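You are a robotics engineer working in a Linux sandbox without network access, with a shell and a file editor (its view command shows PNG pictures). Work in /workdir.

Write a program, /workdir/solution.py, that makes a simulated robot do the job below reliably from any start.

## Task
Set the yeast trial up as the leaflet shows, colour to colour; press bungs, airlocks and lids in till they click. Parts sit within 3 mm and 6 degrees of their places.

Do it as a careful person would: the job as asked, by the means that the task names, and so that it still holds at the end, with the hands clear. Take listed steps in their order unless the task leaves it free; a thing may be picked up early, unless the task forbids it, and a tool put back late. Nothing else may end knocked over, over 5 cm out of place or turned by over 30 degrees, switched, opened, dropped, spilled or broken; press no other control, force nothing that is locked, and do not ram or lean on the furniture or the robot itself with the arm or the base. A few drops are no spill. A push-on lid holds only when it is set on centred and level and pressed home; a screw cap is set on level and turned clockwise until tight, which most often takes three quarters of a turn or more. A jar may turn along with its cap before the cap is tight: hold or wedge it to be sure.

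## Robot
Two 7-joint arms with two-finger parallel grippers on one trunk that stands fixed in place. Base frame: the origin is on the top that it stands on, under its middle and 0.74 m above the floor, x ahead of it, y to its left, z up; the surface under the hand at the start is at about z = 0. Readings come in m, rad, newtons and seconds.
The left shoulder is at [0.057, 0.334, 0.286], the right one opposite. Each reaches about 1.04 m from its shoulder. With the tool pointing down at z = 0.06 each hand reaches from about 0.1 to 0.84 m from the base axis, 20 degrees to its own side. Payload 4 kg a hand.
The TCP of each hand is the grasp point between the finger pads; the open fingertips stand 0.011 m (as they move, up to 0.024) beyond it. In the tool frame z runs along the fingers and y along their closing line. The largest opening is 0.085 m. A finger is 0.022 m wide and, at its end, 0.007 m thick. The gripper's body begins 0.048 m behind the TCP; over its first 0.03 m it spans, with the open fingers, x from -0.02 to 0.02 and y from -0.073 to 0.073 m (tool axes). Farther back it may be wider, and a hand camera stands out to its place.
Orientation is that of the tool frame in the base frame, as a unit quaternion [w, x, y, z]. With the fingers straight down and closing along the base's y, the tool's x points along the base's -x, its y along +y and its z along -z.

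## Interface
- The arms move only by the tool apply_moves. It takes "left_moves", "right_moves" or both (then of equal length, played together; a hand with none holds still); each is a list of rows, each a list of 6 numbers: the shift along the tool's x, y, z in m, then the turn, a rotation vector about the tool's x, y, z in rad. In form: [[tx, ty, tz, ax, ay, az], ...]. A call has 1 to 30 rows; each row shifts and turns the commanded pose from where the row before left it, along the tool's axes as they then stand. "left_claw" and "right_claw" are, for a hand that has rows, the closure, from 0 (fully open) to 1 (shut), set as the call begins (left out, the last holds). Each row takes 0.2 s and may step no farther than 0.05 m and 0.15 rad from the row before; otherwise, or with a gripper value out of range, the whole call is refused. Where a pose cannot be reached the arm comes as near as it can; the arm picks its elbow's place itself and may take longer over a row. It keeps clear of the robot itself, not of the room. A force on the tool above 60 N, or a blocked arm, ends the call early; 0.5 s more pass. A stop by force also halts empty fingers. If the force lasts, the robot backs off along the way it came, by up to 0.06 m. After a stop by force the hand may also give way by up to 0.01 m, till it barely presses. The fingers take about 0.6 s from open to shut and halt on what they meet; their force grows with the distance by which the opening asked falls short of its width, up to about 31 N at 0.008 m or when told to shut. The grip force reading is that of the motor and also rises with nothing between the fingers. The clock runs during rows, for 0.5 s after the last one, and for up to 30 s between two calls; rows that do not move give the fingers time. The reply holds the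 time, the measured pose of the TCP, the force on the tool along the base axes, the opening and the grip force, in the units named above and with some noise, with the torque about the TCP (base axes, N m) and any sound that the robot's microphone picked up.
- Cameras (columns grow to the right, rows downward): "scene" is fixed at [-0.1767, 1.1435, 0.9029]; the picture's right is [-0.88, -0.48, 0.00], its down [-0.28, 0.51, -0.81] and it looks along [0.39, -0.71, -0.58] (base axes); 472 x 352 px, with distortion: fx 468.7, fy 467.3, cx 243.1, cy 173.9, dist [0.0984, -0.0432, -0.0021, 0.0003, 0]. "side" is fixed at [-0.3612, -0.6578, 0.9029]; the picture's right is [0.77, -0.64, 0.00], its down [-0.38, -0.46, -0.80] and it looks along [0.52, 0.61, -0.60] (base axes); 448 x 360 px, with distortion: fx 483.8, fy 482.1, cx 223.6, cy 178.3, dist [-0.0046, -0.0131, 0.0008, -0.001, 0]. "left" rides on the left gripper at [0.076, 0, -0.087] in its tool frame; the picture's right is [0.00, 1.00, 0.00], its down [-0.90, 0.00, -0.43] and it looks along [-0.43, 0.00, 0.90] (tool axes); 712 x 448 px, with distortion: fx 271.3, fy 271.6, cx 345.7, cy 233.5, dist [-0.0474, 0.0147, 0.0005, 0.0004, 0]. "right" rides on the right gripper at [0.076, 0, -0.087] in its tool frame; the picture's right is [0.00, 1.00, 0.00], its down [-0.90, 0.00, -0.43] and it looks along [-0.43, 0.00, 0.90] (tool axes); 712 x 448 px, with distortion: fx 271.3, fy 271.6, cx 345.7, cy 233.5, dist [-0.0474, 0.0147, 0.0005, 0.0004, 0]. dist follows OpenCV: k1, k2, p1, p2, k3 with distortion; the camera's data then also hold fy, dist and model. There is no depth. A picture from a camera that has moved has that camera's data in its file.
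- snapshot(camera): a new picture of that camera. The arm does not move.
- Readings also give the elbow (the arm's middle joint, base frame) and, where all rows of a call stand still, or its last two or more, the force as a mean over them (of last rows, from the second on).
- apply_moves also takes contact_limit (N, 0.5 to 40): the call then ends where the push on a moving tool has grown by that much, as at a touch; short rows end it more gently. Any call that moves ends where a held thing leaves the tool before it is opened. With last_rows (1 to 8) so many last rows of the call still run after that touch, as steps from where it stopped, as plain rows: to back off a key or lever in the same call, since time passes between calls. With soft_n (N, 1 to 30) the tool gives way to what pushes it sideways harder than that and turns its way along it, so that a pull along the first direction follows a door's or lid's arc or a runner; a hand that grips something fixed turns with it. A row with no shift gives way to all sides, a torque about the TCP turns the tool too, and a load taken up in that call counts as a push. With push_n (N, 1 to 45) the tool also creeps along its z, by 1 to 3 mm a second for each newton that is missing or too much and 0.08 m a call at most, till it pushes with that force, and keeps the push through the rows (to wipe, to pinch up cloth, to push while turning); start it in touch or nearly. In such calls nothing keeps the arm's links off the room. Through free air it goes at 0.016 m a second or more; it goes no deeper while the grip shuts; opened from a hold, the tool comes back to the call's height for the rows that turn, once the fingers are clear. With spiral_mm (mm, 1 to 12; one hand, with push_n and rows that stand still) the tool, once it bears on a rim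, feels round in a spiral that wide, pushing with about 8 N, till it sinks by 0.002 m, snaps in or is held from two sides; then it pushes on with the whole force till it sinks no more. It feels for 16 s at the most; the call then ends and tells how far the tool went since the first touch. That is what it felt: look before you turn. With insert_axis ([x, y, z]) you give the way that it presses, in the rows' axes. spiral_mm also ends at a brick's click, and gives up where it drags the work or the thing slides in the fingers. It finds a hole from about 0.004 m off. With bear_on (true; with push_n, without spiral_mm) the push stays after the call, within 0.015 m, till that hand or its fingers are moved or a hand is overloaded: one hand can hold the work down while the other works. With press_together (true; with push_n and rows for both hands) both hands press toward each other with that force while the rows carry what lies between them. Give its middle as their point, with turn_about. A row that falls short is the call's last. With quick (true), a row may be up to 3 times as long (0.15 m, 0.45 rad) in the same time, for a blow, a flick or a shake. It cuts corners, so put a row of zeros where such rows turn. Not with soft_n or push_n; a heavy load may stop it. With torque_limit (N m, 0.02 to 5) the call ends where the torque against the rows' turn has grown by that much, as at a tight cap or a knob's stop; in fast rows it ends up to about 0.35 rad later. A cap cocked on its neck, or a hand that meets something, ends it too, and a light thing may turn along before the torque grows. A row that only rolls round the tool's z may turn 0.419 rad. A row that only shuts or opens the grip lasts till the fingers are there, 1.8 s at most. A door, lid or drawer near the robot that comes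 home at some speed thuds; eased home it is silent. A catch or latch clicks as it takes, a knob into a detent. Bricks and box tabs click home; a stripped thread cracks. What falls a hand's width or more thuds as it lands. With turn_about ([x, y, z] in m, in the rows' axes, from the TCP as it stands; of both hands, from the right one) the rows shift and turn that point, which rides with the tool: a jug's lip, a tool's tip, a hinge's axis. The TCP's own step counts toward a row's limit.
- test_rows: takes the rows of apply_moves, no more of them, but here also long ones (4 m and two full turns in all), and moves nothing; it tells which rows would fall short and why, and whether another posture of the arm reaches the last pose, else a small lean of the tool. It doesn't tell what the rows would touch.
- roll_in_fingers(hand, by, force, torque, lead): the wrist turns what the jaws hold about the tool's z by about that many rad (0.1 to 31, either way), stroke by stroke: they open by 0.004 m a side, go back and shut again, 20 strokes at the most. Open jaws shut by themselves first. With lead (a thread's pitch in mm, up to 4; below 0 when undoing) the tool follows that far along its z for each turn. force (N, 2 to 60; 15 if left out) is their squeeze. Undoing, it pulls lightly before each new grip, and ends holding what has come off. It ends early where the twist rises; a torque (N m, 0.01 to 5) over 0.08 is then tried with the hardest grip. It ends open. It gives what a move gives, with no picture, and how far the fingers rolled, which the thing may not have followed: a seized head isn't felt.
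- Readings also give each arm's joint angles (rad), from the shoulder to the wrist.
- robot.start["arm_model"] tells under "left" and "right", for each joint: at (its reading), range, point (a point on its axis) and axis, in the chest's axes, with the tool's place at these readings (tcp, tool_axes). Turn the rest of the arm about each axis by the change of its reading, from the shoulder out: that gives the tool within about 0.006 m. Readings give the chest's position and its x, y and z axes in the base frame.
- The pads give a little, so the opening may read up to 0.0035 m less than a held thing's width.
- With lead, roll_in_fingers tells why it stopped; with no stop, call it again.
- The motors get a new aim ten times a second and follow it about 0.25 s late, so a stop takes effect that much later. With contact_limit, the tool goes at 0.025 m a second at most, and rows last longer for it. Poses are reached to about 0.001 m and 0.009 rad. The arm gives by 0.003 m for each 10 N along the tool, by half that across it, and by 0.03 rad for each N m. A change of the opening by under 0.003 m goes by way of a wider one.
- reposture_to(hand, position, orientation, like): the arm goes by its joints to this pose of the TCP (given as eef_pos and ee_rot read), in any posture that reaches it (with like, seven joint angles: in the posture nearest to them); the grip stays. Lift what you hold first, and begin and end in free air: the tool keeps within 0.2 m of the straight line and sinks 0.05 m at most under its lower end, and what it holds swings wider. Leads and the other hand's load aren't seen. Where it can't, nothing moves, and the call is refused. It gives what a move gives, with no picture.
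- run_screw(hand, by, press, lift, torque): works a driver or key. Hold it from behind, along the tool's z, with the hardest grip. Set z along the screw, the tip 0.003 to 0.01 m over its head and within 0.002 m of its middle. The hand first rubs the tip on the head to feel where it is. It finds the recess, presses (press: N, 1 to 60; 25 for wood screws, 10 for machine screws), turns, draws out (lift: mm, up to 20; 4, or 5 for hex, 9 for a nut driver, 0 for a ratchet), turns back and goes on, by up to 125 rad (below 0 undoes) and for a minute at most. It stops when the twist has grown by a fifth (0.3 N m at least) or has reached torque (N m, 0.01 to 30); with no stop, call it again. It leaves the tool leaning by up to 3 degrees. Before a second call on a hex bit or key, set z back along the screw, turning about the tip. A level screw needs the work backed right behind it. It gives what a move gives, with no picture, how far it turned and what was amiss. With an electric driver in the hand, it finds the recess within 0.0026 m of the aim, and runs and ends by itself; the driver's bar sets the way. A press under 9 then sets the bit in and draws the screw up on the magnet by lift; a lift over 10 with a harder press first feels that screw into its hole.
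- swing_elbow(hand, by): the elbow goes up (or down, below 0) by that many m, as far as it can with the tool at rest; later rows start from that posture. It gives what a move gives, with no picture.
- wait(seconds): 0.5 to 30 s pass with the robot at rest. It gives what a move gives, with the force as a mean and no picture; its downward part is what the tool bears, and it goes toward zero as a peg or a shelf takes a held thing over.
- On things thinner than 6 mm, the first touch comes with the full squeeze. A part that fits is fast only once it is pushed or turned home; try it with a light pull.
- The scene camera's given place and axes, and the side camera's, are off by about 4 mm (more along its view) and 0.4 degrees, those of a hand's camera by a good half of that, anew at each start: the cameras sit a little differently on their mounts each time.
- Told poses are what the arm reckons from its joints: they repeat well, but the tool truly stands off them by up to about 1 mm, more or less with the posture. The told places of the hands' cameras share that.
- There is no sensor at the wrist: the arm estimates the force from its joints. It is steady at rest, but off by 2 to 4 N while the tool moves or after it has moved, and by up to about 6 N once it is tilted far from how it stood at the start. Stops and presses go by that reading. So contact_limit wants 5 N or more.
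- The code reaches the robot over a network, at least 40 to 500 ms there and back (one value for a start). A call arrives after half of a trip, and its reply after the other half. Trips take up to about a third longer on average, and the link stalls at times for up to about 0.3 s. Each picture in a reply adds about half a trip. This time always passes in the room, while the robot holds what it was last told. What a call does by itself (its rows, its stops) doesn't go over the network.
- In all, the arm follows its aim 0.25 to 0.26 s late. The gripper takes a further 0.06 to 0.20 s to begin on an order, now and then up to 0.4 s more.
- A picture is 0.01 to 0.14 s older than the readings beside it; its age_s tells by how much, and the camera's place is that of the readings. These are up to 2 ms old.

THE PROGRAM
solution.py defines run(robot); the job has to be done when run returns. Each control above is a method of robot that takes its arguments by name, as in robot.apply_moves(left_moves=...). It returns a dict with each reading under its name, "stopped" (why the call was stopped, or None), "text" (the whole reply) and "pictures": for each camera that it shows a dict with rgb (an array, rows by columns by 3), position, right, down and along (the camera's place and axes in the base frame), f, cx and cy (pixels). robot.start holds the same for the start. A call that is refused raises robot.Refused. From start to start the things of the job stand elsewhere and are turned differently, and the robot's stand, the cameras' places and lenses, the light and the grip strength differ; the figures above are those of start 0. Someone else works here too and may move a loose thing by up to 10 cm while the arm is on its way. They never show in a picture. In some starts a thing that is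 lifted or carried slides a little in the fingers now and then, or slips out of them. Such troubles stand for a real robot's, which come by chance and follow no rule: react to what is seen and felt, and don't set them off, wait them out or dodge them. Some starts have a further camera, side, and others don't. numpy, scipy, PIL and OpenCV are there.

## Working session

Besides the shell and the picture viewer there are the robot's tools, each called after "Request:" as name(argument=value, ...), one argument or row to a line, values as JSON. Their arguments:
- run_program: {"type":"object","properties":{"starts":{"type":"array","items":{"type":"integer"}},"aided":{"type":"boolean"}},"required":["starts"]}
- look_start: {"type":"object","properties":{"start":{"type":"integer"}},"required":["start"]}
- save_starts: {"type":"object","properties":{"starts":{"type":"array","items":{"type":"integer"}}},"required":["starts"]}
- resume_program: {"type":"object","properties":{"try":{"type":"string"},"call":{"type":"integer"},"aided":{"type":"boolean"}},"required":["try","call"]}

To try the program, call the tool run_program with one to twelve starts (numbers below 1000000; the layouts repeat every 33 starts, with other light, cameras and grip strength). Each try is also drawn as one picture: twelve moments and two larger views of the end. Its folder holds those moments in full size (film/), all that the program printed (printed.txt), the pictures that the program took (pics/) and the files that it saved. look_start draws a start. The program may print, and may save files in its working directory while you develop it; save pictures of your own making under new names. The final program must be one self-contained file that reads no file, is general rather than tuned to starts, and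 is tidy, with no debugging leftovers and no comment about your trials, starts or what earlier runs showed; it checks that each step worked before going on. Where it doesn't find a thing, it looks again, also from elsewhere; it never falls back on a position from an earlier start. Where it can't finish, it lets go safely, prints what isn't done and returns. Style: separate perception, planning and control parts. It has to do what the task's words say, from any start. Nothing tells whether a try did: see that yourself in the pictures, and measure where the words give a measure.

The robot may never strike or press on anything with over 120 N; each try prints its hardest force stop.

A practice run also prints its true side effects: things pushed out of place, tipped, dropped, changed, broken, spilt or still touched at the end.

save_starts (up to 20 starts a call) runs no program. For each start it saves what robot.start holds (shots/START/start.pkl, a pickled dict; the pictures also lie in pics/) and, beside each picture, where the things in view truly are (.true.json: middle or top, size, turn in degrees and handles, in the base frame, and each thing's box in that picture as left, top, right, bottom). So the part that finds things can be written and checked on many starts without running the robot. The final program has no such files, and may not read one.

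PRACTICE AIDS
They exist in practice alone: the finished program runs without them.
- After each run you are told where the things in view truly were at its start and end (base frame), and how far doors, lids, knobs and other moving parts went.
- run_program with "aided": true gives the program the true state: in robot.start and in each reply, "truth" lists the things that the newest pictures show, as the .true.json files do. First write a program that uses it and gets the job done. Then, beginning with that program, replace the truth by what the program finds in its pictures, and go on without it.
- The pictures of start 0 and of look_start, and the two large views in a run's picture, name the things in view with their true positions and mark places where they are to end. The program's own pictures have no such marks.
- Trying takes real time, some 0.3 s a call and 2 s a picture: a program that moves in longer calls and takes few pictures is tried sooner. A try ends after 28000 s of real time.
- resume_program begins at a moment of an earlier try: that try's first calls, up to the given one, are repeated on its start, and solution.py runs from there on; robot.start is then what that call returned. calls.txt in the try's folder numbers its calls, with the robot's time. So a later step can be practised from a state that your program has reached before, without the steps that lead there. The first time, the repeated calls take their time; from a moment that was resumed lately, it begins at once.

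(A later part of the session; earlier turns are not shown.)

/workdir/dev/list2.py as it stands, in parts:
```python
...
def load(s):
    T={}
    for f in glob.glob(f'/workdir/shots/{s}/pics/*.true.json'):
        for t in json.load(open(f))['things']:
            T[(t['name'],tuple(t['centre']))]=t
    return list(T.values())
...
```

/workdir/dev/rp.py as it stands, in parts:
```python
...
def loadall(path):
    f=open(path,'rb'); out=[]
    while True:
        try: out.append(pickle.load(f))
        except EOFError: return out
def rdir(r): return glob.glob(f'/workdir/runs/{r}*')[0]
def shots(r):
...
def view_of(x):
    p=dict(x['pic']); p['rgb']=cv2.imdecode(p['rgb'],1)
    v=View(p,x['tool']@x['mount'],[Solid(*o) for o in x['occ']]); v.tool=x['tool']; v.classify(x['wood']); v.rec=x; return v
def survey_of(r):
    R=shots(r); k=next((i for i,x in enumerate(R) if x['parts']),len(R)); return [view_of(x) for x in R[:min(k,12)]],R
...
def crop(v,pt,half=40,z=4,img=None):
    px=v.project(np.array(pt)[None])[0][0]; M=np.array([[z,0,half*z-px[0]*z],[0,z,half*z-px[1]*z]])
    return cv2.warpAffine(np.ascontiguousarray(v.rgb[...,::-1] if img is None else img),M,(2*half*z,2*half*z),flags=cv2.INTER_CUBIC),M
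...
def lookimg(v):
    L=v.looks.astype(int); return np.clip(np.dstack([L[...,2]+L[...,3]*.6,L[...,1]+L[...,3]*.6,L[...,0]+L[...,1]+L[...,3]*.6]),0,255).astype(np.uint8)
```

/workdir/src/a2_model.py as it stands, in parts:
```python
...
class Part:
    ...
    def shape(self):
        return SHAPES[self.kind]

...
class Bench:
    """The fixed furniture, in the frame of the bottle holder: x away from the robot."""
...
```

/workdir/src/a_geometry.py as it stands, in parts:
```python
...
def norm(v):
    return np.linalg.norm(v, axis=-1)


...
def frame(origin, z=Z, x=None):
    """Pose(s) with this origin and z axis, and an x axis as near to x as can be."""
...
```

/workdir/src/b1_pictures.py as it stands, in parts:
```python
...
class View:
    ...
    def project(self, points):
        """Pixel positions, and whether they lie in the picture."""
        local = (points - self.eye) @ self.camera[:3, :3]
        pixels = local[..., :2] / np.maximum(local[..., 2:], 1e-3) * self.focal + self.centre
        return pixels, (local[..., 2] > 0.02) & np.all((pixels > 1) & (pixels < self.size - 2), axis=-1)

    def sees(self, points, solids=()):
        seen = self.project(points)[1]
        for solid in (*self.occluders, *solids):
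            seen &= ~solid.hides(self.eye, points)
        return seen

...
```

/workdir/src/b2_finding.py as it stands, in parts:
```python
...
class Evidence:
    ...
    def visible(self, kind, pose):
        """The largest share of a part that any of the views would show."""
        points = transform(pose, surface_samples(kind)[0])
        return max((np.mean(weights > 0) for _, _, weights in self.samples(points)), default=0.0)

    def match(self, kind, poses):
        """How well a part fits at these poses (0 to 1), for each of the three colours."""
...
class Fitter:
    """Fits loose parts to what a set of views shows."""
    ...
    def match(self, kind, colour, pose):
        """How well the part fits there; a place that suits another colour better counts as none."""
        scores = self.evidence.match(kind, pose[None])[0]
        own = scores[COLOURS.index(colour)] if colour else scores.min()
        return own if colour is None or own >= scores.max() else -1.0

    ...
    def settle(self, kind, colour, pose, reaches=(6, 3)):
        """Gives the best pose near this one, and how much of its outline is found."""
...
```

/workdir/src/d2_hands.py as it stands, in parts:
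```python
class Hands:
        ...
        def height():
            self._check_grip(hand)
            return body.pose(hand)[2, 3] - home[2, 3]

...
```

```bash
cd /workdir; cat src/e_job.py; cat dev/common.py dev/wrap.py dev/hooks.py dev/lg.sh dev/v1.py dev/rp.py
```

```text
# =============================================================================
# The job
# =============================================================================


class Stuck(Exception):
    """A step can't be done."""


class Job:
    # Eyes and the points that they look at, for the first look over the table.
    SURVEY = {"right": [(0.30, -0.62, 0.22), (0.46, -0.46, 0.46), (0.29, -0.32, 0.2), (0.46, -0.2, 0.46),
                        (0.26, -0.08, 0.22), (0.42, 0.02, 0.40)],
              "left": [(0.30, 0.66, 0.26), (0.47, 0.58, 0.49), (0.30, 0.42, 0.22), (0.46, 0.32, 0.46),
                       (0.26, 0.16, 0.22)]}
    SURVEY_HEIGHT = 0.41
    TRIES = 7

    def __init__(self, robot):
        self.body, self.scene = Body(robot), Scene()
        arms = {hand: Arm(robot.start, hand) for hand in HANDS}
        self.eyes = Eyes(self.body, arms, self.scene)
        self.planner = Planner(arms, self.scene)
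        self.mover = Mover(self.body, self.planner)
        self.hands = Hands(self.mover, self.eyes)

    def work(self):
        self.survey()
        self.clear_the_way()
        for kind in STEPS:
            for colour in self.order_for(kind):
                self.fit(kind, colour)

    # ---- looking for things

    def shots_from(self, hand, sights):
        """Take a picture for each (eye, target) that the hand can get to."""
        shots = []
        for eye, target in sights:
            eyes = np.array(eye) + [[0, 0, 0], [0, 0, 0.05], [0.05, 0, 0.03], [-0.05, 0, 0.03], [-0.1, 0, 0.08]]
            try:
                if self.mover.aim_camera(hand, eyes, np.array(target)):
                    shots.append(self.eyes.shot(hand))
            except Setback:
                continue
        return shots

    def survey(self):
        scene, views = self.scene, []
        for hand, stations in self.SURVEY.items():
            shots = self.shots_from(hand, [((x, y, self.SURVEY_HEIGHT), (aim, y, 0)) for x, y, aim in stations])
            if not shots:
                raise Stuck(f"the {hand} hand can't get a view of the table")
            self.eyes.calibrate(hand, shots)
            views += [self.eyes.view(hand, shot) for shot in shots]
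        scene.bench = find_bench(views)
        for y in (0.0, 0.25, -0.25):
            if scene.bench is None:
                views += self.views_of(np.array([0.38, y, 0]), 0.4)
                scene.bench = find_bench(views)
        if scene.bench is None:
            raise Stuck("the bottle holder isn't to be seen")
        front = transform(scene.bench.pose, np.array([[-0.2, 0.06, 0.33], [-0.07, 0, 0]]))
        scene.ghosts = [Solid.box(scene.bench.pose, (-0.3, -0.6, 0), (0.3, 0.6, 0.16))]
        views += [self.eyes.view("left", shot) for shot in self.shots_from("left", [front])]
        scene.ghosts = []
        self.eyes.discover(views)
        scene.order = read_holder(views, scene.bench, [solid for part in scene.parts for solid in part.solids()])
        if self.lacking():
            self.search_table(views)

    def lacking(self):
        return any(self.scene.missing(kind) for kind in STEPS)

    def views_of(self, point, height=0.36, turn=0.0):
        """Views of the surroundings of a point from three sides."""
        hand = "left" if point[1] > 0 else "right"
        target = point * [1, 1, 0]
        eyes = [target + 0.11 * heading(np.array(angle + turn)) + height * Z for angle in (1.2, np.pi, -1.2)]
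        return [self.eyes.view(hand, shot) for shot in self.shots_from(hand, [(eye, target) for eye in eyes])]

    def search_near(self, point):
        """Look for the missing parts around a point, and then all over the table."""
        views = self.views_of(point)
        self.eyes.discover(views, point, 0.25)
        if self.lacking():
            self.search_table(views)

    def search_table(self, views):
        spots = transform(self.scene.bench.pose, np.array([(x, y, 0) for y in (0.45, 0.15, -0.15, -0.45) for x in (0.07, -0.17)]))
        for k, spot in enumerate(spots):
            new = self.views_of(spot, 0.38, 0.5 * k)
            self.eyes.discover(new + sorted(views, key=lambda view: norm(view.eye - spot))[:3], spot, 0.28)
            if not self.lacking():
                break

    def loose_part(self, kind, colour):
        """The part for this stack; of the bells, the nearest."""
        for searched in (False, True):
            parts = [part for part in self.scene.loose(kind) if part.colour in (colour, None)]
            if parts:
                return min(parts, key=lambda part: norm(part.middle - self.scene.mouth(kind, colour)))
            if not searched:
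                self.search_table([])
        raise Stuck(f"the {kind} for the {colour} bottle isn't to be found")

    # ---- the steps

    def order_for(self, kind):
        """The middle stack first, while there is most room; so, too, a bottle that lies."""
        lying = [part.colour for part in self.scene.loose(kind) if kind == "bottle" and part.axis[2] < 0.5]
        return sorted((self.scene.order[index] for index in (1, 0, 2)), key=lambda colour: colour not in lying)

    def clear_the_way(self):
        """Move into the open those parts that would be out of reach once the bottles stand."""
        scene, holder = self.scene, self.scene.bench.holder
        for part in sorted(scene.loose(), key=lambda part: part.kind == "airlock"):
            if part.kind == "bottle" or part not in scene.parts or holder.distance(part.middle) > 0.09:
                continue
            earlier = [other for other in scene.parts if STEPS.index(other.kind) <= STEPS.index(part.kind)]
            scene.ghosts = scene.finished_stacks()
            later = self.planner.take_cost(part, part.pose, earlier)
            scene.ghosts = []
            if later > 2.5 and self.planner.take_cost(part, part.pose) < later - 1:
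                self.move_aside(part)

    def move_aside(self, part):
        for _ in range(3):
            transfer = self.planner.put_down(part, self.planner.takes(part, part.pose), lambda pose: 0, 3)
            if transfer is None or self.attempt(part, transfer) or part not in self.scene.parts:
                return

    def fit(self, kind, colour):
        for _ in range(self.TRIES):
            if self.scene.fitted(kind, colour):
                break
            part = self.loose_part(kind, colour)
            transfer = self.planner.next_transfer(part, self.scene.seat(kind, colour))
            if transfer is None:
                self.make_room(part)
            else:
                self.attempt(part, transfer, colour)
                self.mend(colour)
        if not self.scene.fitted(kind, colour):
            raise Stuck(f"the {kind} for the {colour} bottle won't go in")

    def open_joints(self):
        """How many of the fitted parts have popped loose and not clicked in again."""
        clicked = sum(bool(part.placed) and part.kind in Hands.PRESSES for part in self.scene.parts)
        return clicked + self.body.heard("pop") - self.body.heard("snap")

    def mend(self, colour):
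        """Press home what has popped loose in this stack, from the bottom up."""
        for kind in 2 * list(Hands.PRESSES):
            part = self.scene.fitted(kind, colour)
            if part and self.open_joints() > 0:
                try:
                    self.hands.press_again(part)
                except Setback as setback:
                    self.note(setback)
                    for hand in set(HANDS) - self.mover.parked:
                        self.hands.recover(hand)
        if self.open_joints() > 0:
            raise Stuck(f"a joint of the {colour} stack has come loose")

    def make_room(self, part):
        """Move aside the loose neighbour that keeps the fingers from this part."""
        neighbours = sorted((other for other in self.scene.loose() if other is not part and
                             norm(other.middle - part.middle) < 0.16), key=lambda other: norm(other.middle - part.middle))
        for count, other in enumerate(neighbours, 1):
            if np.isfinite(self.planner.take_cost(part, part.pose, neighbours[:count])):
                return self.move_aside(other)
        self.scene.parts.remove(part)
        self.search_near(part.middle)

    def attempt(self, part, transfer, colour=None):
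        """Carry out a transfer.  After a setback, free the hand and look again.  Tells which."""
        try:
            self.hands.take(part, transfer)
            if transfer.final:
                self.hands.fit(part, transfer, colour)
            else:
                self.hands.set_down(part, transfer)
            return True
        except Setback as setback:
            self.note(setback)
            lost = self.hands.recover(transfer.hand) + list(setback.lost)
            self.scene.parts = [other for other in self.scene.parts if other not in lost]
            if lost:
                self.search_near(lost[0].middle)
            return False

    def note(self, setback):
        print(f"Trying again: {setback}.")

    def finish(self):
        """Let go of what is held, get the hands clear, and tell what is left undone."""
        for hand in HANDS:
            try:
                self.hands.recover(hand)
                if hand not in self.mover.parked:
                    self.mover.park(hand)
            except Setback as setback:
                print(f"The {hand} hand stays where it is: {setback}.")
        undone = [f"{colour} {kind}" for kind in STEPS for colour in COLOURS if not self.scene.fitted(kind, colour)]
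        print("Not done: " + ", ".join(undone) if undone else "The trial is set up.")


def run(robot):
    job = Job(robot)
    try:
        job.work()
    except (Stuck, Setback, robot.Refused) as reason:
        print(f"Giving up: {reason}.")
    job.finish()
import sys,pickle,glob,json,time,os
sys.path.insert(0,'/workdir/dev')
import numpy as np,cv2
from mont import mont
np.set_printoptions(precision=4,suppress=True,linewidth=160)
def source(*pre):
    import linecache
    t=text(*pre); linecache.cache['<src>']=(len(t),None,t.splitlines(True),'<src>'); return compile(t,'<src>','exec')
def text(*pre):
    return ''.join(open(f).read() for f in sorted(glob.glob('/workdir/src/*.py'),key=lambda f:f.replace('_','0',1) if f.split('/')[-1][1]=='_' else f) if not pre or os.path.basename(f).startswith(pre))
def kind_of(n):
    if 'holder' in n or 'leaflet' in n: return None
    for k,w in(('bottle','bottle'),('bung','bung'),('airlock','footed'),('bell','bell'),('lid','lid')):
        if w in n: return k
def colour_of(n): return next((c for c in('red','yellow','blue') if n.startswith(c)),None)
def true_axes(t):
    a=np.radians(t['yaw']+90); b=np.radians(t['tilt']); u=np.array([np.cos(a),np.sin(a),0])
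    return [s*u*np.sin(b)+np.array([0,0,np.cos(b)]) for s in(1,-1)]
def holder_xy(s):
    from list2 import load
    T=load(s%33); h=[t for t in T if 'holder' in t['name']]
    if h: return np.array(h[0]['centre'][:2])
    c=[t for t in T if 'leaflet' in t['name']][0]['centre']
    return np.array([round((c[0]-.235)/.05)*.05,round((c[1]-.03)/.05)*.05+.03])
# development wrapper: runs the sources with logging
import sys,os
os.environ['OPENBLAS_NUM_THREADS']='1'
sys.path.insert(0,'/workdir/dev')
from common import text,time,pickle,kind_of,colour_of,true_axes
import linecache,traceback
_t=text(); linecache.cache['<src>']=(len(_t),None,_t.splitlines(True),'<src>'); exec(compile(_t,'<src>','exec'))
cv2.setNumThreads(1)
exec(open('/workdir/dev/hooks.py').read())
CAP=[8,1500]; _run=run; ST=dict(truth=None,n=0,shot=0,job=None)
LOG=open('log.txt','w') if os.getcwd()!='/workdir' else sys.stdout
def log(*a):
    j=ST['job']; print(f"{j.body.readings['time_s']:6.1f} #{ST['n']}" if j else '',*a,file=LOG,flush=True)
def mm(v): return (np.array(v)*1000).round(1).tolist()
class Spy:
    def __init__(s,r): s.r=r; s.start=r.start; s.Refused=r.Refused
    def __getattr__(s,name):
        def f(**k):
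            if len(ST.get('sb',[]))>CAP[0] or ST['job'] and ST['job'].body.readings['time_s']>CAP[1]: raise KeyboardInterrupt('dev cap')
            try: rep=getattr(s.r,name)(**k)
            except s.Refused as e: log('  REFUSED',name,str(e)[:200]); raise
            ST['n']+=1
            if rep.get('truth'): ST['truth']=rep['truth']
            if rep.get('stopped'):
                h='left' if 'left_moves' in k or k.get('hand')=='left' else 'right'
                log('  STOPPED',name,rep['stopped'][:90].replace('; the commanded pose is now the measured one',''),mm(rep[h+'_eef_pos']),'F',np.round(rep[h+'_wrist_force']).tolist(),'q',np.round(rep[h+'_joint angles'],2).tolist())
            if name!='snapshot':
                with open('calls.pkl','ab') as f: pickle.dump((ST['n'],name,k,{a:b for a,b in rep.items() if a not in('pictures','truth')}),f)
            for l in rep['text'].splitlines():
                if l.startswith('heard'): log('  ',l)
                if 'leant' in l: log('  LEANT',l); ST.setdefault('sb',[]).append(f"{l}@{ST['n']}")
            return rep
        return f
def true_of(kind,colour,near):
    c=[t for t in ST['truth'] or [] if kind_of(t['name'])==kind and (kind=='bell' or colour_of(t['name'])==colour)]
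    return min(c,key=lambda t:norm(np.array(t['centre'])-near)) if c else None
def err(p):
    t=true_of(p.kind,p.colour,p.middle)
    return f"err{mm(p.middle-t['centre'])} tilt{np.degrees(np.arccos(np.clip(p.axis[2],-1,1))):.0f}/{t['tilt']}" if t else f"at{mm(p.middle)} tilt{np.degrees(np.arccos(np.clip(p.axis[2],-1,1))):.0f}"
def nm(p): return f'{(p.colour or "-")[0]}-{p.kind}'
def hook(cls,name,after=None,before=None):
    f=getattr(cls,name)
    def g(self,*a,**k):
        if before: before(self,*a,**k)
        r=f(self,*a,**k)
        if after: after(self,r,*a,**k)
        return r
    setattr(cls,name,g)
def _shot(s,r,hand):
    p=dict(r[0]); p['rgb']=cv2.imencode('.jpg',p['rgb'],[cv2.IMWRITE_JPEG_QUALITY,97,cv2.IMWRITE_JPEG_SAMPLING_FACTOR,0x111111])[1]; j=ST['job']
    rec=dict(n=ST['n'],hand=hand,pic=p,tool=r[1],occ=[(o.pose,o.half,o.round) for o in r[2]],truth=ST['truth'],mount=s.mounts.get(hand),wood=s.wood.get(hand),width=s.body.opening(hand),
        bench=s.scene.bench and s.scene.bench.pose,parts=[(q.kind,q.colour,q.pose,q.placed) for q in s.scene.parts],load=[(q.kind,q.colour,h) for q,h in j.mover.loads.values()])
    with open('shots.pkl','ab') as f: pickle.dump(rec,f)
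hook(Eyes,'shot',_shot)
hook(Eyes,'calibrate',lambda s,r,h,sh:log('mount',h,len(sh),mm(s.mounts[h][:3,3]-CAMERA_MOUNT[:3,3]),s.wood[h].round(2)))
def _disc(s,r,views,*a):
    log('discover',len(views),[f'{nm(p)} {err(p)} m{p.score:.2f} s{p.support:.2f}' for p in s.scene.parts if p not in ST['old']],'MISSING',[(k,s.scene.missing(k)) for k in STEPS if s.scene.missing(k)])
hook(Eyes,'discover',_disc,lambda s,*a:ST.update(old=list(s.scene.parts)))
hook(Eyes,'refit',lambda s,r,p,v:log('  refit',nm(p),r,err(p)))
hook(Eyes,'vanished',lambda s,r,*a:r and log('  VANISHED',[nm(p)+err(p) for p in r]))
def _inh(s,r,p,v,e):
    log('  hand',nm(p),f's{s.support:.2f}',*(() if r is None else ('d',mm((r-e)[:3,3]),f'{np.degrees(np.cross(e[:3,2],r[:3,2])[1]):.1f}deg',err(Part(p.kind,p.colour,v.tool@r)))))
hook(Eyes,'in_hand',_inh)
hook(Eyes,'refit_stack',lambda s,r,p,v,*a:log('  stack',nm(p),len(v),f's{r:.2f}','top',mm(p.top),err(p)))
hook(Eyes,'refit_holder',lambda s,r,*a:log('  holder',f's{s.support:.2f}',mm(r[:3,3])))
def _att(s,p,t,c=None):
    H=invert(p.pose)@t.take; log(f"== {nm(p)} {t.hand} {'FIT '+str(c) if t.final else 'DOWN'} c{t.cost:.1f} phi{np.degrees(np.arctan2(-H[2,0],-H[2,2])):.0f} h{H[2,3]*1000:.0f} lean{np.degrees(np.arccos(-t.take[2,2])):.0f} w{t.width*1000:.0f}",mm(p.middle),f'cpu{time.process_time():.0f}')
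hook(Job,'attempt',None,_att)
def _save(j,*a):
    st=dict(n=ST['n'],model={k:ST['start'][k] for k in('arm_model','chest axes','chest position')},bench=j.scene.bench.pose,order=j.scene.order,parts=[(q.kind,q.colour,q.pose,q.placed) for q in j.scene.parts],
        mounts=j.eyes.mounts,wood=j.eyes.wood,parked=j.mover.parked,aim=j.body.aim)
    pickle.dump(st,open(f"state{ST['n']}.pkl",'wb'))
hook(Job,'attempt',None,_save)
def _resume(robot,path):
    st=pickle.load(open(path,'rb')); robot.start.update(st['model']); ST['n']=st['n']
    def survey(j):
        j.scene.bench=Bench(st['bench']); j.scene.order=st['order']; j.scene.parts=[Part(*p) for p in st['parts']]
        j.body.sounds=['snap']*sum(bool(p[3]) and p[0] in Hands.PRESSES for p in st['parts'])
        j.eyes.mounts,j.eyes.wood,j.mover.parked,j.body.aim=st['mounts'],st['wood'],st['parked'],st['aim']
    Job.survey=survey
Job.note=lambda s,e:(log('SETBACK',e,[nm(p) for p in e.lost]),ST.setdefault('sb',[]).append(f"{e}@{ST['n']}"))
hook(Body,'grip',lambda s,r,h,o:o==0 and log('  grip',mm(r)))
hook(Body,'reposture',lambda s,r,h,*a:log('  reposture',h,r))
hook(Hands,'_insert',lambda s,r,h,p,home:(log('  insert',nm(p),r,'off',mm(s.body.pose(h)[:3,3]-home[:3,3]),'F',s.body.force(h).round(0).tolist()),r or ST.setdefault('sb',[]).append('blocked '+p.kind)))
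hook(Mover,'steady',lambda s,r,h,g:log('  steady',mm(s.body.pose(h)[:3,3]-g[:3,3])))
hook(Hands,'_press',lambda s,r,h,k,c:log('  press',k,r,'lag',mm(s.body.lag(h)),'F',s.body.force(h).round(0).tolist(),'w',mm(s.body.opening(h))))
hook(Hands,'press_again',lambda s,r,p:(log('  AGAIN',nm(p),r),ST.setdefault('sb',[]).append(f'again {nm(p)} {r}')))
hook(Job,'__init__',lambda s,r,rb:ST.update(job=s))
hook(Job,'survey',lambda s,r:log('bench',mm(s.scene.bench.pose[:3,3]),s.scene.order))
def run(robot):
    t0=time.time()
    if robot.start['time_s']>1: _resume(robot,open('/workdir/dev/resume.txt').read().strip())
    ST['start']=robot.start
    try: _run(Spy(robot))
    except KeyboardInterrupt: print('CAPPED')
    except Exception: traceback.print_exc(file=LOG); print(traceback.format_exc()[-600:])
    print(f'wall{time.time()-t0:.0f} cpu{time.process_time():.0f}',ST.get('sb',''))
#!/bin/bash
# lg.sh run from to : log lines between two call numbers
awk -v a=$2 -v b=$3 '{n=substr($2,2)+0; if(n>=a&&n<=b) print}' /workdir/runs/$1*/log.txt | sed -E 's/^ *[0-9.]+ #/#/; s/  +/ /g; s/apply_moves stopped in //; s/: the force on the tool changed by as much as was asked[^[]*/ touch /; s/\.0([],])/\1/g; s/, /,/g' | cut -c1-${W:-150}
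# crops of the in-hand views:  v1.py run n n n ...
from rp import *
R=shots(sys.argv[1]); N=[int(a) for a in sys.argv[2:]]; out=[]
for x in R:
    if x['n'] in N:
        v=view_of(x); pt=v.tool[:3,3]+v.tool[:3,2]*float(os.environ.get('D',0.03))
        im,M=crop(v,pt,int(os.environ.get('H',75)),int(os.environ.get('ZM',3)))
        cv2.putText(im,str(x['n']),(5,20),0,.7,(0,255,0),2)
        if os.environ.get('DRAW'):
            for k,c,h in x['load']: draw(im,M,v,k,c,v.tool@h)
        out.append(im)
c=int(os.environ.get('C',4))
while len(out)%c: out.append(out[0]*0)
cv2.imwrite('/workdir/dev/a.png',np.vstack([np.hstack(out[i:i+c]) for i in range(0,len(out),c)]))
from common import *
exec(source())
def loadall(path):
    f=open(path,'rb'); out=[]
    while True:
        try: out.append(pickle.load(f))
        except EOFError: return out
def rdir(r): return glob.glob(f'/workdir/runs/{r}*')[0]
def shots(r):
    R=loadall(rdir(r)+'/shots.pkl'); M={}
    for x in R:
        if x['mount'] is not None: M[x['hand']]=x['mount'],x['wood']
    for h in HANDS:
        if h not in M:
            X_=[x for x in R if x['hand']==h]; P=[dict(x['pic'],rgb=cv2.imdecode(x['pic']['rgb'],1)) for x in X_]; m=find_mount(P)[0]
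            M[h]=m,wood_chroma([View(p,x['tool']@m,[Solid(*o) for o in x['occ']]) for p,x in zip(P,X_)])
    for x in R:
        if x['hand'] in M: x['mount'],x['wood']=M[x['hand']]
    return R
def view_of(x):
    p=dict(x['pic']); p['rgb']=cv2.imdecode(p['rgb'],1)
    v=View(p,x['tool']@x['mount'],[Solid(*o) for o in x['occ']]); v.tool=x['tool']; v.classify(x['wood']); v.rec=x; return v
def survey_of(r):
    R=shots(r); k=next((i for i,x in enumerate(R) if x['parts']),len(R)); return [view_of(x) for x in R[:min(k,12)]],R
def truths(recs):
    T=[]
    for x in recs:
        for t in x['truth'] or []:
            if kind_of(t['name']) and not any(u['name']==t['name'] and norm(np.array(u['centre'])-t['centre'])<0.01 for u in T): T.append(t)
    return T
def crop(v,pt,half=40,z=4,img=None):
    px=v.project(np.array(pt)[None])[0][0]; M=np.array([[z,0,half*z-px[0]*z],[0,z,half*z-px[1]*z]])
    return cv2.warpAffine(np.ascontiguousarray(v.rgb[...,::-1] if img is None else img),M,(2*half*z,2*half*z),flags=cv2.INTER_CUBIC),M
def draw(im,M,v,kind,colour,pose,col=(0,255,0),solids=()):
    p=part_outline(kind,colour,solids)(pose,v)[0]
    for q in v.project(p)[0]: cv2.circle(im,tuple(np.round(M@np.append(q,1)).astype(int)),1,col,-1)
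def lookimg(v):
    L=v.looks.astype(int); return np.clip(np.dstack([L[...,2]+L[...,3]*.6,L[...,1]+L[...,3]*.6,L[...,0]+L[...,1]+L[...,3]*.6]),0,255).astype(np.uint8)
```

```bash
cd /workdir; ls runs | tail -14; echo; grep -n "SETBACK\|discover\|==" runs/025_start37/log.txt | cut -c1-260 | tail -14; echo; W=220 dev/lg.sh 025_start41 0 40 | tail -8; grep -n "blocked\|insert.*False" runs/025_start41/log.txt | cut -c1-200
```

```text
023_start1
024_start1
025_start33
025_start35
025_start37
025_start38
025_start40
025_start41
025_start44
025_start46
025_start53
025_start54
025_start55
025_start64

134: 588.0 #292 == r-airlock right FIT red c0.2 phi30 h60 lean30 w32 [216.5, -405.6, 44.0] cpu36
150: 651.0 #326 == b-airlock right FIT blue c2.0 phi90 h45 lean16 w32 [251.4, -188.6, 27.9] cpu38
165: 697.8 #355 == --bell left FIT yellow c0.0 phi-0 h50 lean0 w20 [456.5, -209.0, 30.0] cpu40
178: 749.9 #382 == --bell left FIT red c0.0 phi-0 h50 lean0 w20 [317.2, -211.3, 29.9] cpu44
191: 788.5 #403 == --bell left FIT blue c0.3 phi15 h52 lean15 w20 [176.1, -319.7, 30.0] cpu47
204: 833.1 #428 == y-lid left FIT yellow c0.0 phi0 h26 lean0 w38 [283.6, -291.3, 18.4] cpu49
223: 908.9 #472 == r-lid left FIT red c2.5 phi75 h19 lean38 w38 [509.7, -141.3, 16.0] cpu51
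225: 928.0 #477 SETBACK the part lies otherwise than was planned for []
226: 951.0 #485 discover 3 ['r-lid err[-2.3, 0.5, -9.5] tilt0/34 m0.87 s0.74'] MISSING []
227: 961.1 #491 discover 3 ['r-lid err[-1.9, 0.2, -4.7] tilt3/34 m0.89 s0.74'] MISSING []
228: 970.0 #497 discover 3 ['r-lid err[-1.8, 0.5, -2.6] tilt5/34 m0.88 s0.79'] MISSING []
229: 980.1 #503 discover 3 ['r-lid err[-1.7, -0.1, -4.3] tilt3/34 m0.88 s0.77'] MISSING []
230: 988.9 #509 discover 3 ['r-lid err[-1.8, 0.3, -4.4] tilt4/34 m0.88 s0.79'] MISSING []
231: 999.0 #515 discover 3 ['r-lid err[-0.8, 0.3, -0.7] tilt37/34 m0.89 s0.80'] MISSING []

#8 reposture right True
#14 mount right 6 [-2.6,-1.2,2] [0.3 0.46]
#24 reposture left True
#26 mount left 5 [-0.8,1.3,0.3] [0.21 0.38]
#28 discover 12 ['r-bottle err[-0.6,1.6,0.2] tilt90/90 m1.03 s0.79','b-bottle err[-0.4,0.8,-0.6] tilt0/0 m0.92 s0.66','r-airlock err[-0.1,0,-0.2] tilt90/90 m0.91 s0.72','y-airlock err[-0.7,0.7,-0.1] tilt90/90 m0.84 s0.66
#31 reposture left True
#35 discover 6 [] MISSING [('airlock',['blue']),('bell',[None,None])]
90: 459.1 #225   insert y-bung False off [0.6, 0.6, 2.8] F [1.0, 0.0, 3.0]
97: 475.3 #240   insert y-bung False off [0.4, 0.2, 1.9] F [2.0, 0.0, 3.0]
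104: 494.5 #258   insert y-bung False off [0.2, 1.2, 1.7] F [2.0, 0.0, 4.0]
111: 515.1 #276   insert y-bung False off [-0.1, -0.0, 1.9] F [-0.0, 0.0, 4.0]
```

```bash
cd /workdir; grep "discover" runs/025_start41/log.txt | cut -c1-1400; echo; W=200 dev/lg.sh 025_start40 95 130
```

```text
  57.9 #28 discover 12 ['r-bottle err[-0.6, 1.6, 0.2] tilt90/90 m1.03 s0.79', 'b-bottle err[-0.4, 0.8, -0.6] tilt0/0 m0.92 s0.66', 'r-airlock err[-0.1, 0.0, -0.2] tilt90/90 m0.91 s0.72', 'y-airlock err[-0.7, 0.7, -0.1] tilt90/90 m0.84 s0.66', 'y-lid err[-0.1, -0.3, -8.5] tilt0/29 m0.85 s0.65', 'r-lid err[-0.6, -0.7, -1.5] tilt30/29 m0.87 s0.76', 'b-lid err[-1.4, 0.8, -0.6] tilt0/0 m0.81 s0.78', 'r-bung err[-0.9, 0.9, -0.0] tilt0/0 m0.91 s0.78', 'y-bung err[-0.4, 0.9, 0.0] tilt0/0 m0.78 s0.83', 'b-bung err[-1.2, 0.8, -0.0] tilt0/0 m0.70 s0.78', 'y-bottle err[-0.4, 0.7, -0.6] tilt0/0 m0.49 s0.71', '--bell err[-1.4, 1.4, 0.0] tilt0/0 m0.85 s0.64'] MISSING [('airlock', ['blue']), ('bell', [None, None])]
  89.1 #35 discover 6 [] MISSING [('airlock', ['blue']), ('bell', [None, None])]
 102.5 #41 discover 6 [] MISSING [('airlock', ['blue']), ('bell', [None, None])]
 116.0 #47 discover 6 [] MISSING [('airlock', ['blue']), ('bell', [None, None])]
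 125.7 #53 discover 6 [] MISSING [('airlock', ['blue']), ('bell', [None, None])]
 150.5 #63 discover 6 [] MISSING [('airlock', ['blue']), ('bell', [None, None])]
 163.4 #70 discover 6 [] MISSING [('airlock', ['blue']), ('bell', [None, None])]
 183.6 #77 discover 6 [] MISSING [('airlock', ['blue']), ('bell', [None, None])]
 203.2 #83 discover 6 ['--bell err[0.6, 0.4, 0.0] tilt0/0 m0.82 s0.54'] MISSING [('airlock', ['blue']), ('bell', [None])]
 760.6 #426 discover 3 [] MISSING [('airlock', ['blue']), ('bell', [None])]
 770.8 #433 discover 3 [] MISSING [('airlock', ['blue']), ('bell', [None])]
 785.6 #441 discover 3 [] MISSING [('airlock', ['blue']), ('bell', [None])]
 796.5 #448 discover 3 [] MISSING [('airlock', ['blue']), ('bell', [None])]
 821.9 #457 discover 3 [] MISSING [('airlock', ['blue']), ('bell', [None])]
 834.1 #464 discover 3 [] MISSING [('airlock', ['blue']), ('bell', [None])]
 854.8 #471 discover 3 ['--bell err[149.6, -115.8, 3.8] tilt90/0 m0.80 s0.45'] MISSING [('airlock', ['blue'])]
 874.0 #477 discover 3 [] MISSING [('airlock', ['blue'])]

#98 steady [-0,0.1,1.2]
#101 insert b-bottle True off [0.3,-0.3,-1.2] F [0,-1,2]
#104 stack b-bottle 1 s0.61 top [401.3,88.6,155.2] err[-0.2,1.3,-0.3] tilt1/0
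#104 == y-bung left FIT yellow c2.7 phi75 h36 lean17 w27 [529.9,477.3,12] cpu18
#107 refit y-bung True err[-1.1,-0.1,0] tilt84/84
#109 refit y-bung True err[-0.7,-0.3,0] tilt84/84
#112 grip 26.4
#114 hand y-bung s0.18
#114 SETBACK the part doesn't show between the fingers []
#115 STOPPED row 1 (left hand): the held thing left the tool; the commanded pose is now the [549.6,481.9,92.3] F [-0,-1,-1] q [-0.22,0.88,0.36,1.29,-0.44,1.31,-2.44]
#122 discover 3 ['y-bung err[-1.5,-0.5,-0] tilt180/180 m0.88 s0.66'] MISSING []
#123 reposture left True
#129 discover 3 ['y-bung err[-0.4,0.8,0] tilt180/180 m0.87 s0.78'] MISSING []
```

```bash
cd /workdir; cat dev/list2.py; cat > dev/pl.py <<'E'
# print a layout
import sys
from list2 import load
for a in sys.argv[1:]:
    print(a)
    for t in load(int(a)%33): print('  ',t['name'][:28],[round(x*1000) for x in t['centre']],t['tilt'],t['yaw'])
E
cd dev; python3 pl.py 41; ls ../runs/025_start41 ../runs/025_start41/film; cat ../runs/025_start41/printed.txt
```

```text
import json,glob,pickle,collections
import numpy as np
def load(s):
    T={}
    for f in glob.glob(f'/workdir/shots/{s}/pics/*.true.json'):
        for t in json.load(open(f))['things']:
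            T[(t['name'],tuple(t['centre']))]=t
    return list(T.values())
if __name__=='__main__':
  K=collections.defaultdict(list)
  for s in range(33):
    T=load(s)
    ref=[t for t in T if 'leaflet' in t['name'] or 'holder' in t['name']]
    print(s,[(t['name'][:6],t['centre'],t['yaw']) for t in ref])
    for t in T:
        for k in ('bottle','bung','footed','bell','lid'):
            if k in t['name'] and 'holder' not in t['name']: K[k].append((s,t,ref[0]))
  for k,v in K.items():
    print('=====',k)
    c=collections.Counter((t['tilt'],t['centre'][2]) for s,t,r in v)
    print(sorted(c.items()))
    P=np.array([t['centre'] for s,t,r in v]); print(P.min(0),P.max(0))
41
   red-labelled trial bottle [597, 325, 28] 90 86.0
   airlock bell [472, 8, 30] 0 82.0
   yellow-labelled trial bottle [417, 424, 80] 0 -179.0
   airlock bell [150, -267, 18] 0 45.0
   blue-labelled trial bottle [341, 339, 80] 0 -114.0
   airlock bell [153, -107, 18] 0 78.0
   red bung [523, 413, 15] 0 42.0
   red-footed airlock [423, -510, 16] 90 98.0
   red airlock lid [249, -408, 15] 29 31.0
   yellow bung [205, 227, 27] 0 126.0
   yellow-footed airlock [243, 88, 28] 90 98.0
   yellow airlock lid [513, -322, 15] 29 -77.0
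   blue bung [450, 335, 27] 0 -62.0
   blue-footed airlock [321, -406, 44] 0 -130.0
   blue airlock lid [494, -110, 19] 0 21.0
   yeast trial leaflet [643, 40, 233] 0 -90.0
../runs/025_start41:
calls.pkl
calls.txt
film
film.png
log.txt
pics
printed.txt
shots.pkl
solution.py
state100.pkl
state120.pkl
state149.pkl
state175.pkl
state199.pkl
state304.pkl
state331.pkl
state356.pkl
state388.pkl
state83.pkl

../runs/025_start41/film:
00_0s.png
01_28s.png
02_82s.png
03_113s.png
04_148s.png
05_214s.png
06_280s.png
07_387s.png
08_477s.png
09_590s.png
10_810s.png
11_882s.png
Giving up: the airlock for the blue bottle isn't to be found.
Not done: blue airlock, red bell, yellow bell, blue bell, red lid, yellow lid, blue lid
wall1385 cpu46 ['blocked bung', 'blocked bung', 'blocked bung', 'blocked bung', 'again y-bung True']
```

```bash
cd /workdir; W=200 dev/lg.sh 025_start41 200 300
```

```text
#202 refit y-bung True err[-0.7,0.7,0] tilt0/0
#204 refit y-bung True err[-0.8,0.7,0] tilt0/0
#207 grip 26.1
#209 hand y-bung s0.74 d [0.1,-0,-0.1] 0.0deg err[0,0.1,0.3] tilt0/0
#211 hand y-bung s0.64 d [0.6,-0.7,-5.2] -0.8deg err[0.6,1.3,1.6] tilt2/2
#213 hand y-bung s0.71 d [0,-0,-0] -0.0deg err[0.3,1.2,0.9] tilt1/2
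#213 stack y-bottle 2 s0.48 top [398,30.1,154.6] err[-0.7,0.6,-0.9] tilt1/0
#215 hand y-bung s0.70 d [-0.1,-0,-0] -0.2deg err[0.8,2,1.1] tilt0/2
#215 stack y-bottle 3 s0.46 top [398.7,30.5,154.4] err[-0.6,0.6,-1.1] tilt0/0
#217 steady [-0.3,-0.1,-0.1]
#224 press bung False lag 8.1 F [-2,-2,17] w 25.5
#225 insert y-bung False off [0.6,0.6,2.8] F [1,0,3]
#227 hand y-bung s0.72 d [0.1,-0.1,-0] 0.4deg err[0.2,1.3,1.2] tilt0/2
#227 stack y-bottle 1 s0.55 top [399.1,31.4,155.5] err[-0.5,1.1,-0] tilt1/0
#229 hand y-bung s0.71 d [-0,0,-0] -0.1deg err[0.5,0.7,1.7] tilt0/2
#229 stack y-bottle 2 s0.49 top [399.4,31.2,155.2] err[-0.3,0.8,-0.3] tilt1/0
#231 steady [0.3,0.1,0.1]
#239 press bung False lag 9.2 F [-0,-3,19] w 25.5
#240 insert y-bung False off [0.4,0.2,1.9] F [2,0,3]
#242 hand y-bung s0.74 d [-0.3,0.1,0.2] -0.2deg err[0.1,1.9,1.3] tilt0/1
#242 stack y-bottle 1 s0.55 top [400,31.6,155.4] err[0.3,1.3,-0.1] tilt1/0
#244 hand y-bung s0.73 d [-0.1,0,0] 0.1deg err[-0.2,1.2,1.4] tilt0/1
#244 stack y-bottle 2 s0.54 top [399.9,31.8,155.5] err[0.1,1.3,0] tilt1/0
#249 steady [-0.1,1.2,0.2]
#257 press bung False lag 8.9 F [0,-4,18] w 25.5
#258 insert y-bung False off [0.2,1.2,1.7] F [2,0,4]
#260 hand y-bung s0.72 d [0,0,0] -0.0deg err[0.3,1.9,1.7] tilt0/0
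#260 stack y-bottle 1 s0.54 top [399.3,31.8,155.4] err[-0.2,0.4,-0.1] tilt1/0
#262 hand y-bung s0.74 d [-0.1,0,0] -0.1deg err[-0.1,1.7,1.4] tilt1/1
#262 stack y-bottle 2 s0.53 top [399.5,31.8,155.3] err[-0.1,0.3,-0.2] tilt1/0
#267 steady [-0.1,-0.5,0.8]
#275 press bung False lag 9.0 F [-3,-3,18] w 25.5
#276 insert y-bung False off [-0.1,-0,1.9] F [-0,0,4]
#278 hand y-bung s0.73 d [-0.7,0.1,0.2] -1.3deg err[0.1,1,1] tilt2/1
#278 stack y-bottle 1 s0.54 top [399.6,31.9,155.2] err[-1,0.5,-0.3] tilt1/0
#280 hand y-bung s0.71 d [-0,0,0] 0.1deg err[0,1.7,1.4] tilt0/1
#280 stack y-bottle 2 s0.55 top [399.8,32.1,155.4] err[-0.9,0.6,-0.1] tilt1/0
#285 steady [0.3,0.8,0.6]
#290 heard: snap
#290 press bung True lag 3.0 F [-0,0,8] w 25.5
#291 insert y-bung True off [-0.1,0,1.2] F [-0,1,3]
#292 heard: pop
#294 stack y-bung 1 s0.80 top [399.6,31.2,169.7] err[-0.5,0.1,-0.3] tilt0/0
#296 reposture left True
#298 stack y-bung 1 s0.75 top [399.6,30.7,169.5] err[-0.5,-0.4,-0.5] tilt0/0
```

```bash
cd /workdir/dev; export OPENBLAS_NUM_THREADS=1; rm -f a.png; cat > v2.py <<'E'
# crops of all views that see a point: v2.py run x y z nmin nmax
from rp import *
R=shots(sys.argv[1]); pt=np.array([float(a) for a in sys.argv[2:5]])/1000; a,b=int(sys.argv[5]),int(sys.argv[6]); out=[]
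H=int(os.environ.get('H',45)); ZM=int(os.environ.get('ZM',3)); C=int(os.environ.get('C',5)); N=int(os.environ.get('N',5))
V=[view_of(x) for x in R if a<=x['n']<=b]
V=sorted([v for v in V if v.sees(pt[None])[0]],key=lambda v:norm(v.eye-pt))[:N]
top=[];bot=[]
for v in V:
    im,M=crop(v,pt,H,ZM); cv2.putText(im,str(v.rec['n']),(5,20),0,.7,(0,255,0),2); top.append(im); bot.append(crop(v,pt,H,ZM,lookimg(v))[0])
rows=[]
for i in range(0,len(top),C):
    for L in (top,bot) if not os.environ.get('NOL') else (top,):
        r=L[i:i+C]; rows.append(np.hstack(r+[r[0]*0]*(min(C,len(top))-len(r))))
cv2.imwrite('/workdir/dev/'+os.environ.get('O','a')+'.png',np.vstack(rows))
E
python3 v2.py 025_start41 321 -406 44 0 90; O=b H=30 ZM=4 python3 v2.py 025_start41 150 -267 18 0 90; O=c H=30 ZM=4 python3 v2.py 025_start41 153 -107 18 0 90; python3 -c "
import cv2,numpy as np
I=[cv2.imread(f'{k}.png') for k in 'abc']; w=max(i.shape[1] for i in I)
cv2.imwrite('a.png',np.vstack([np.pad(i,((0,0),(0,w-i.shape[1]),(0,0))) for i in I]))"
```

```text
(no output)
```

View /workdir/dev/a.png

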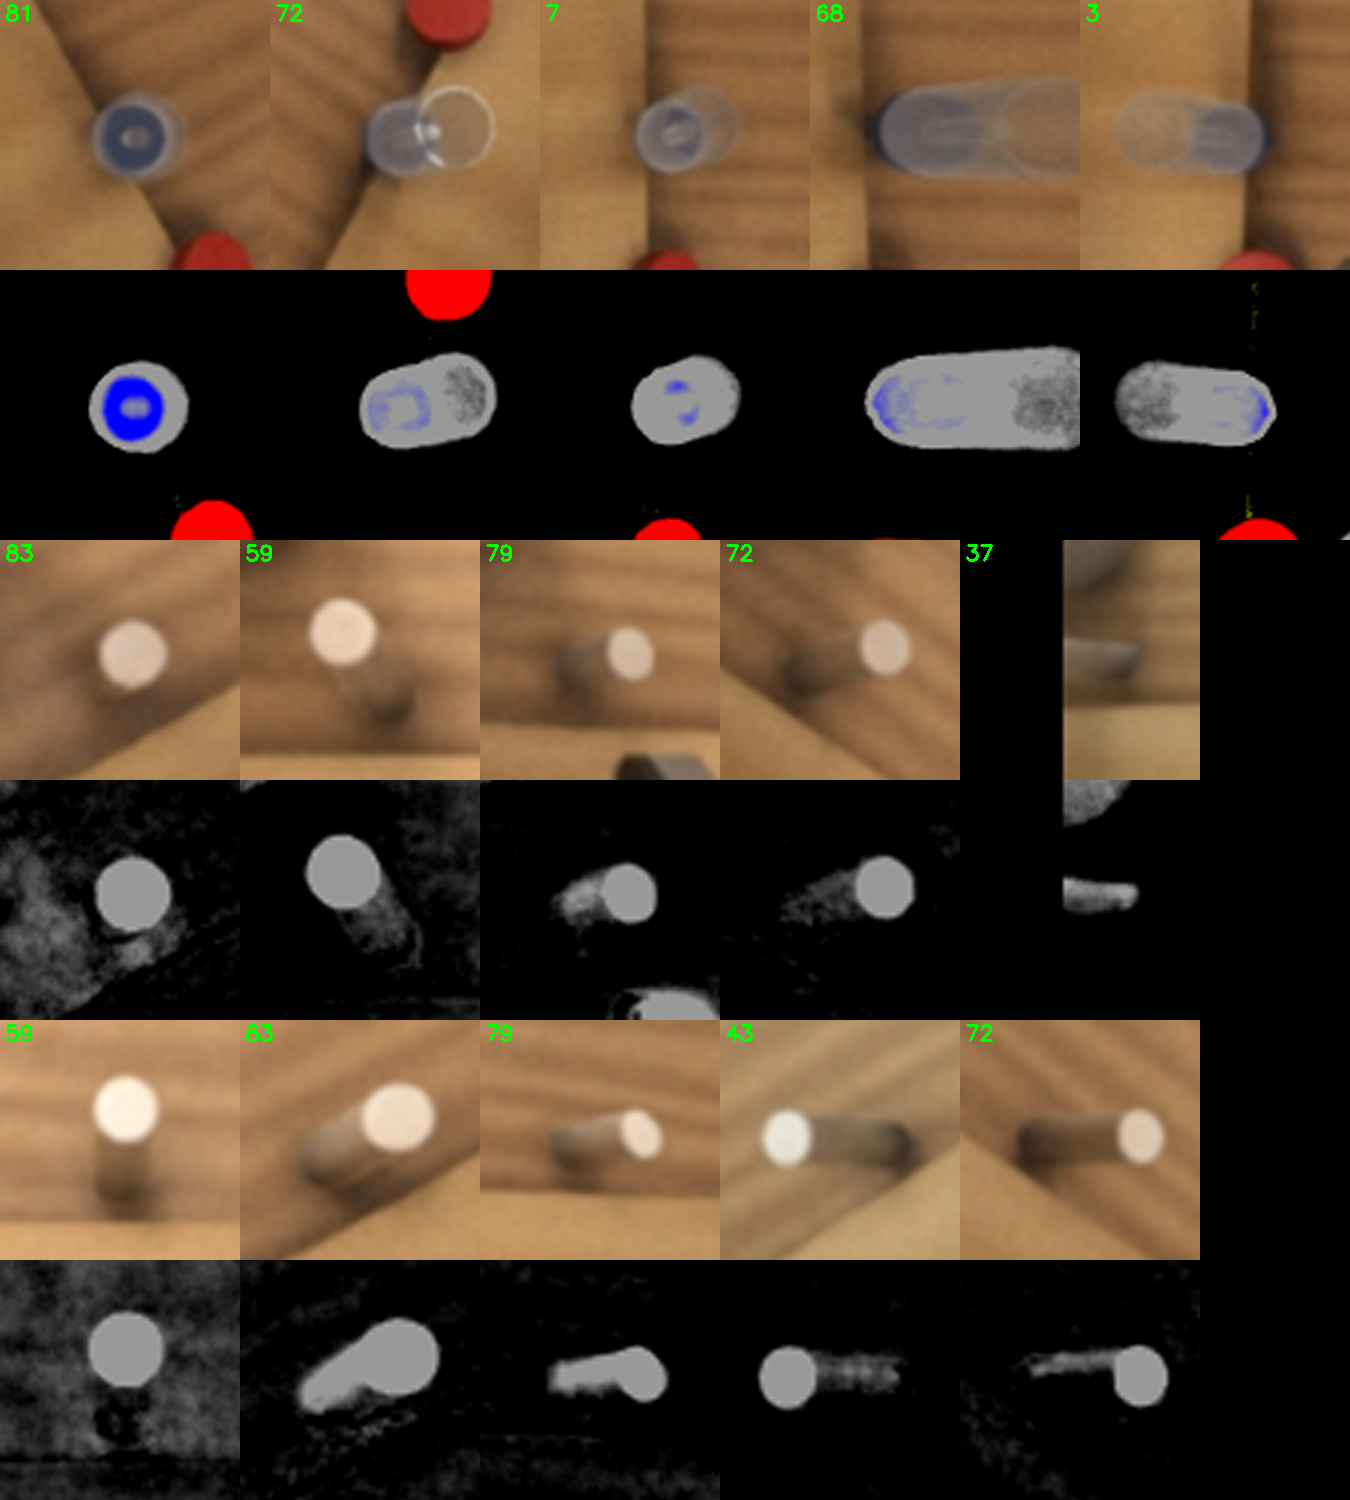

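```bash
cd /workdir/dev; export OPENBLAS_NUM_THREADS=1; cat t22.py; cat > t40.py <<'E'
from rp import *
V,R=survey_of('025_start41')
b=Bench([x for x in R if x['bench'] is not None][-1]['bench'])
f=Fitter(V,b,[])
for kind,c,pos in(('airlock','blue',(.321,-.406,0)),('bell',None,(.15,-.267,0)),('bell',None,(.153,-.107,0))):
    P=frame(np.array(pos)); print(kind,b.height(np.array([pos])),f.evidence.match(kind,P[None]),f.evidence.visible(kind,P)); p,s=f.settle(kind,c,P); print(p[:3,3],s)
    print([(v.rec['n'],int(v.sees(np.array([pos])+.03*Z)[0]),int(v.project(np.array([pos])+.03*Z)[1][0])) for v in V])
E
python3 t40.py
```

```text
from rp import *
import rp
def check(r,verbose=0):
    V,R=survey_of(r); T=truths([v.rec for v in V]); t0=time.process_time()
    sc=Scene(); sc.bench=find_bench(V); E=Eyes(None,None,sc); E.discover(V)
    out=[]; used=[]
    for p in sc.parts:
        c=[t for t in T if kind_of(t['name'])==p.kind and (p.kind=='bell' or colour_of(t['name'])==p.colour)]
        t=min(c,key=lambda t:norm(p.middle-t['centre'])) if c else None
        e=norm(p.middle-t['centre'])*1000 if t else 999
        tilt=np.degrees(np.arccos(np.clip(p.axis[2],-1,1))); dt=abs(min(tilt,180-tilt)-min(t['tilt'],180-t['tilt'])) if t else 0
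        ax=min(np.degrees(min(angle_between(p.axis,a),angle_between(-p.axis,a) if p.kind in('bell','bung') else 9)) for a in true_axes(t)) if t and t['tilt']>60 else 0
        if e>2.2 or dt>5 or ax>5 or p.support<0.46 or p.score<0.55 or verbose: out.append(f'{(p.colour or "-")[0]}-{p.kind} e{e:.1f} tilt{tilt:.0f}/{t and t["tilt"]} ax{ax:.0f} m{p.score:.2f} s{p.support:.2f}')
    print(r,len(V),f'cpu{time.process_time()-t0:.0f}',out,[(k,sc.missing(k)) for k in STEPS if sc.missing(k)],flush=True)
    return V,sc,T
if __name__=='__main__':
    for r in sys.argv[1:]: check(r)
airlock [0.] [[0.     0.     0.4013]] 1.0
[ 0.3207 -0.4054 -0.    ] 0.5832075594837908
[(3, 1, 1), (5, 0, 1), (7, 1, 1), (10, 0, 1), (12, 1, 1), (14, 0, 1), (17, 0, 0), (19, 0, 0), (21, 0, 0), (23, 0, 0), (26, 0, 0), (28, 1, 1)]
bell [0.] [[0.0289 0.0289 0.0289]] 0.28169014084507044
[ 0.149  -0.2729  0.    ] 0.25796695946986153
[(3, 0, 1), (5, 0, 0), (7, 0, 1), (10, 0, 0), (12, 0, 1), (14, 0, 0), (17, 0, 0), (19, 0, 0), (21, 0, 0), (23, 0, 0), (26, 0, 1), (28, 0, 0)]
bell [0.] [[0.0993 0.0993 0.0993]] 0.2112676056338028
[ 0.153 -0.107  0.   ] 0.0
[(3, 0, 0), (5, 0, 0), (7, 0, 1), (10, 0, 0), (12, 0, 1), (14, 0, 0), (17, 0, 0), (19, 0, 0), (21, 0, 0), (23, 0, 0), (26, 0, 1), (28, 0, 0)]
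```

```bash
cd /workdir/dev; export OPENBLAS_NUM_THREADS=1; rm -f a.png; cat > pc.py <<'E'
# print calls: pc.py run from to
from rp import *
for n,name,k,r in loadall(rdir(sys.argv[1])+'/calls.pkl'):
    if int(sys.argv[2])<=n<=int(sys.argv[3]):
        h='left' if 'left_moves' in k or k.get('hand')=='left' else 'right'
        print(n,name,len(k.get(h+'_moves',[])),k.get(h+'_claw'),k.get('contact_limit'),(np.array(r[h+'_eef_pos'])*1000).round(1),'w',round(r[h+'_gripper_width']*1000,1),'g',r[h+'_gripper_force'],'F',np.round(r[h+'_wrist_force']),(r['stopped'] or '')[:50],[l for l in r['text'].splitlines() if l.startswith('heard')])
E
python3 pc.py 025_start40 110 118; DRAW=1 D=0.02 python3 v1.py 025_start40 109 114; W=200 ./lg.sh 025_start40 129 400 | tail -5
```

```text
110 apply_moves 3 None 10 [551.3 484.2  42.5] w 36.5 g 0.2 F [ 0. -0. -0.]  []
111 apply_moves 3 None 10 [549.  481.4  31.4] w 36.5 g 0.0 F [ 1. -1. -1.]  []
112 apply_moves 1 1.0 None [549.  481.7  31.8] w 26.4 g 32.5 F [ 1. -1. -1.]  []
113 apply_moves 4 None None [549.3 481.6  91.7] w 26.0 g 0.1 F [ 1.  0. -2.]  []
115 apply_moves 21 None None [549.6 481.9  92.3] w 0.0 g 24.7 F [-0. -1. -1.] stopped in row 1 (left hand): the held thing left  []
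116 apply_moves 1 0.4117647058823529 None [549.2 481.8  91.4] w 50.0 g 0.0 F [ 1.  0. -2.]  []
117 apply_moves 24 0.0 None [556.3 546.8 249.1] w 84.7 g 0.1 F [ 0. -2. -1.]  []
#135 discover 3 ['y-bung err[-0.1,0.8,0] tilt180/180 m0.87 s0.76'] MISSING []
#141 discover 3 ['y-bung err[-0.5,0.8,-0] tilt180/180 m0.88 s0.77'] MISSING []
#147 discover 3 ['y-bung err[-0.1,0.8,0] tilt180/180 m0.88 s0.78'] MISSING []
#153 discover 3 ['y-bung err[0,0.6,-0] tilt180/180 m0.87 s0.77'] MISSING []
#159 discover 3 ['y-bung err[-0.1,0.5,0] tilt180/180 m0.87 s0.76'] MISSING []
```

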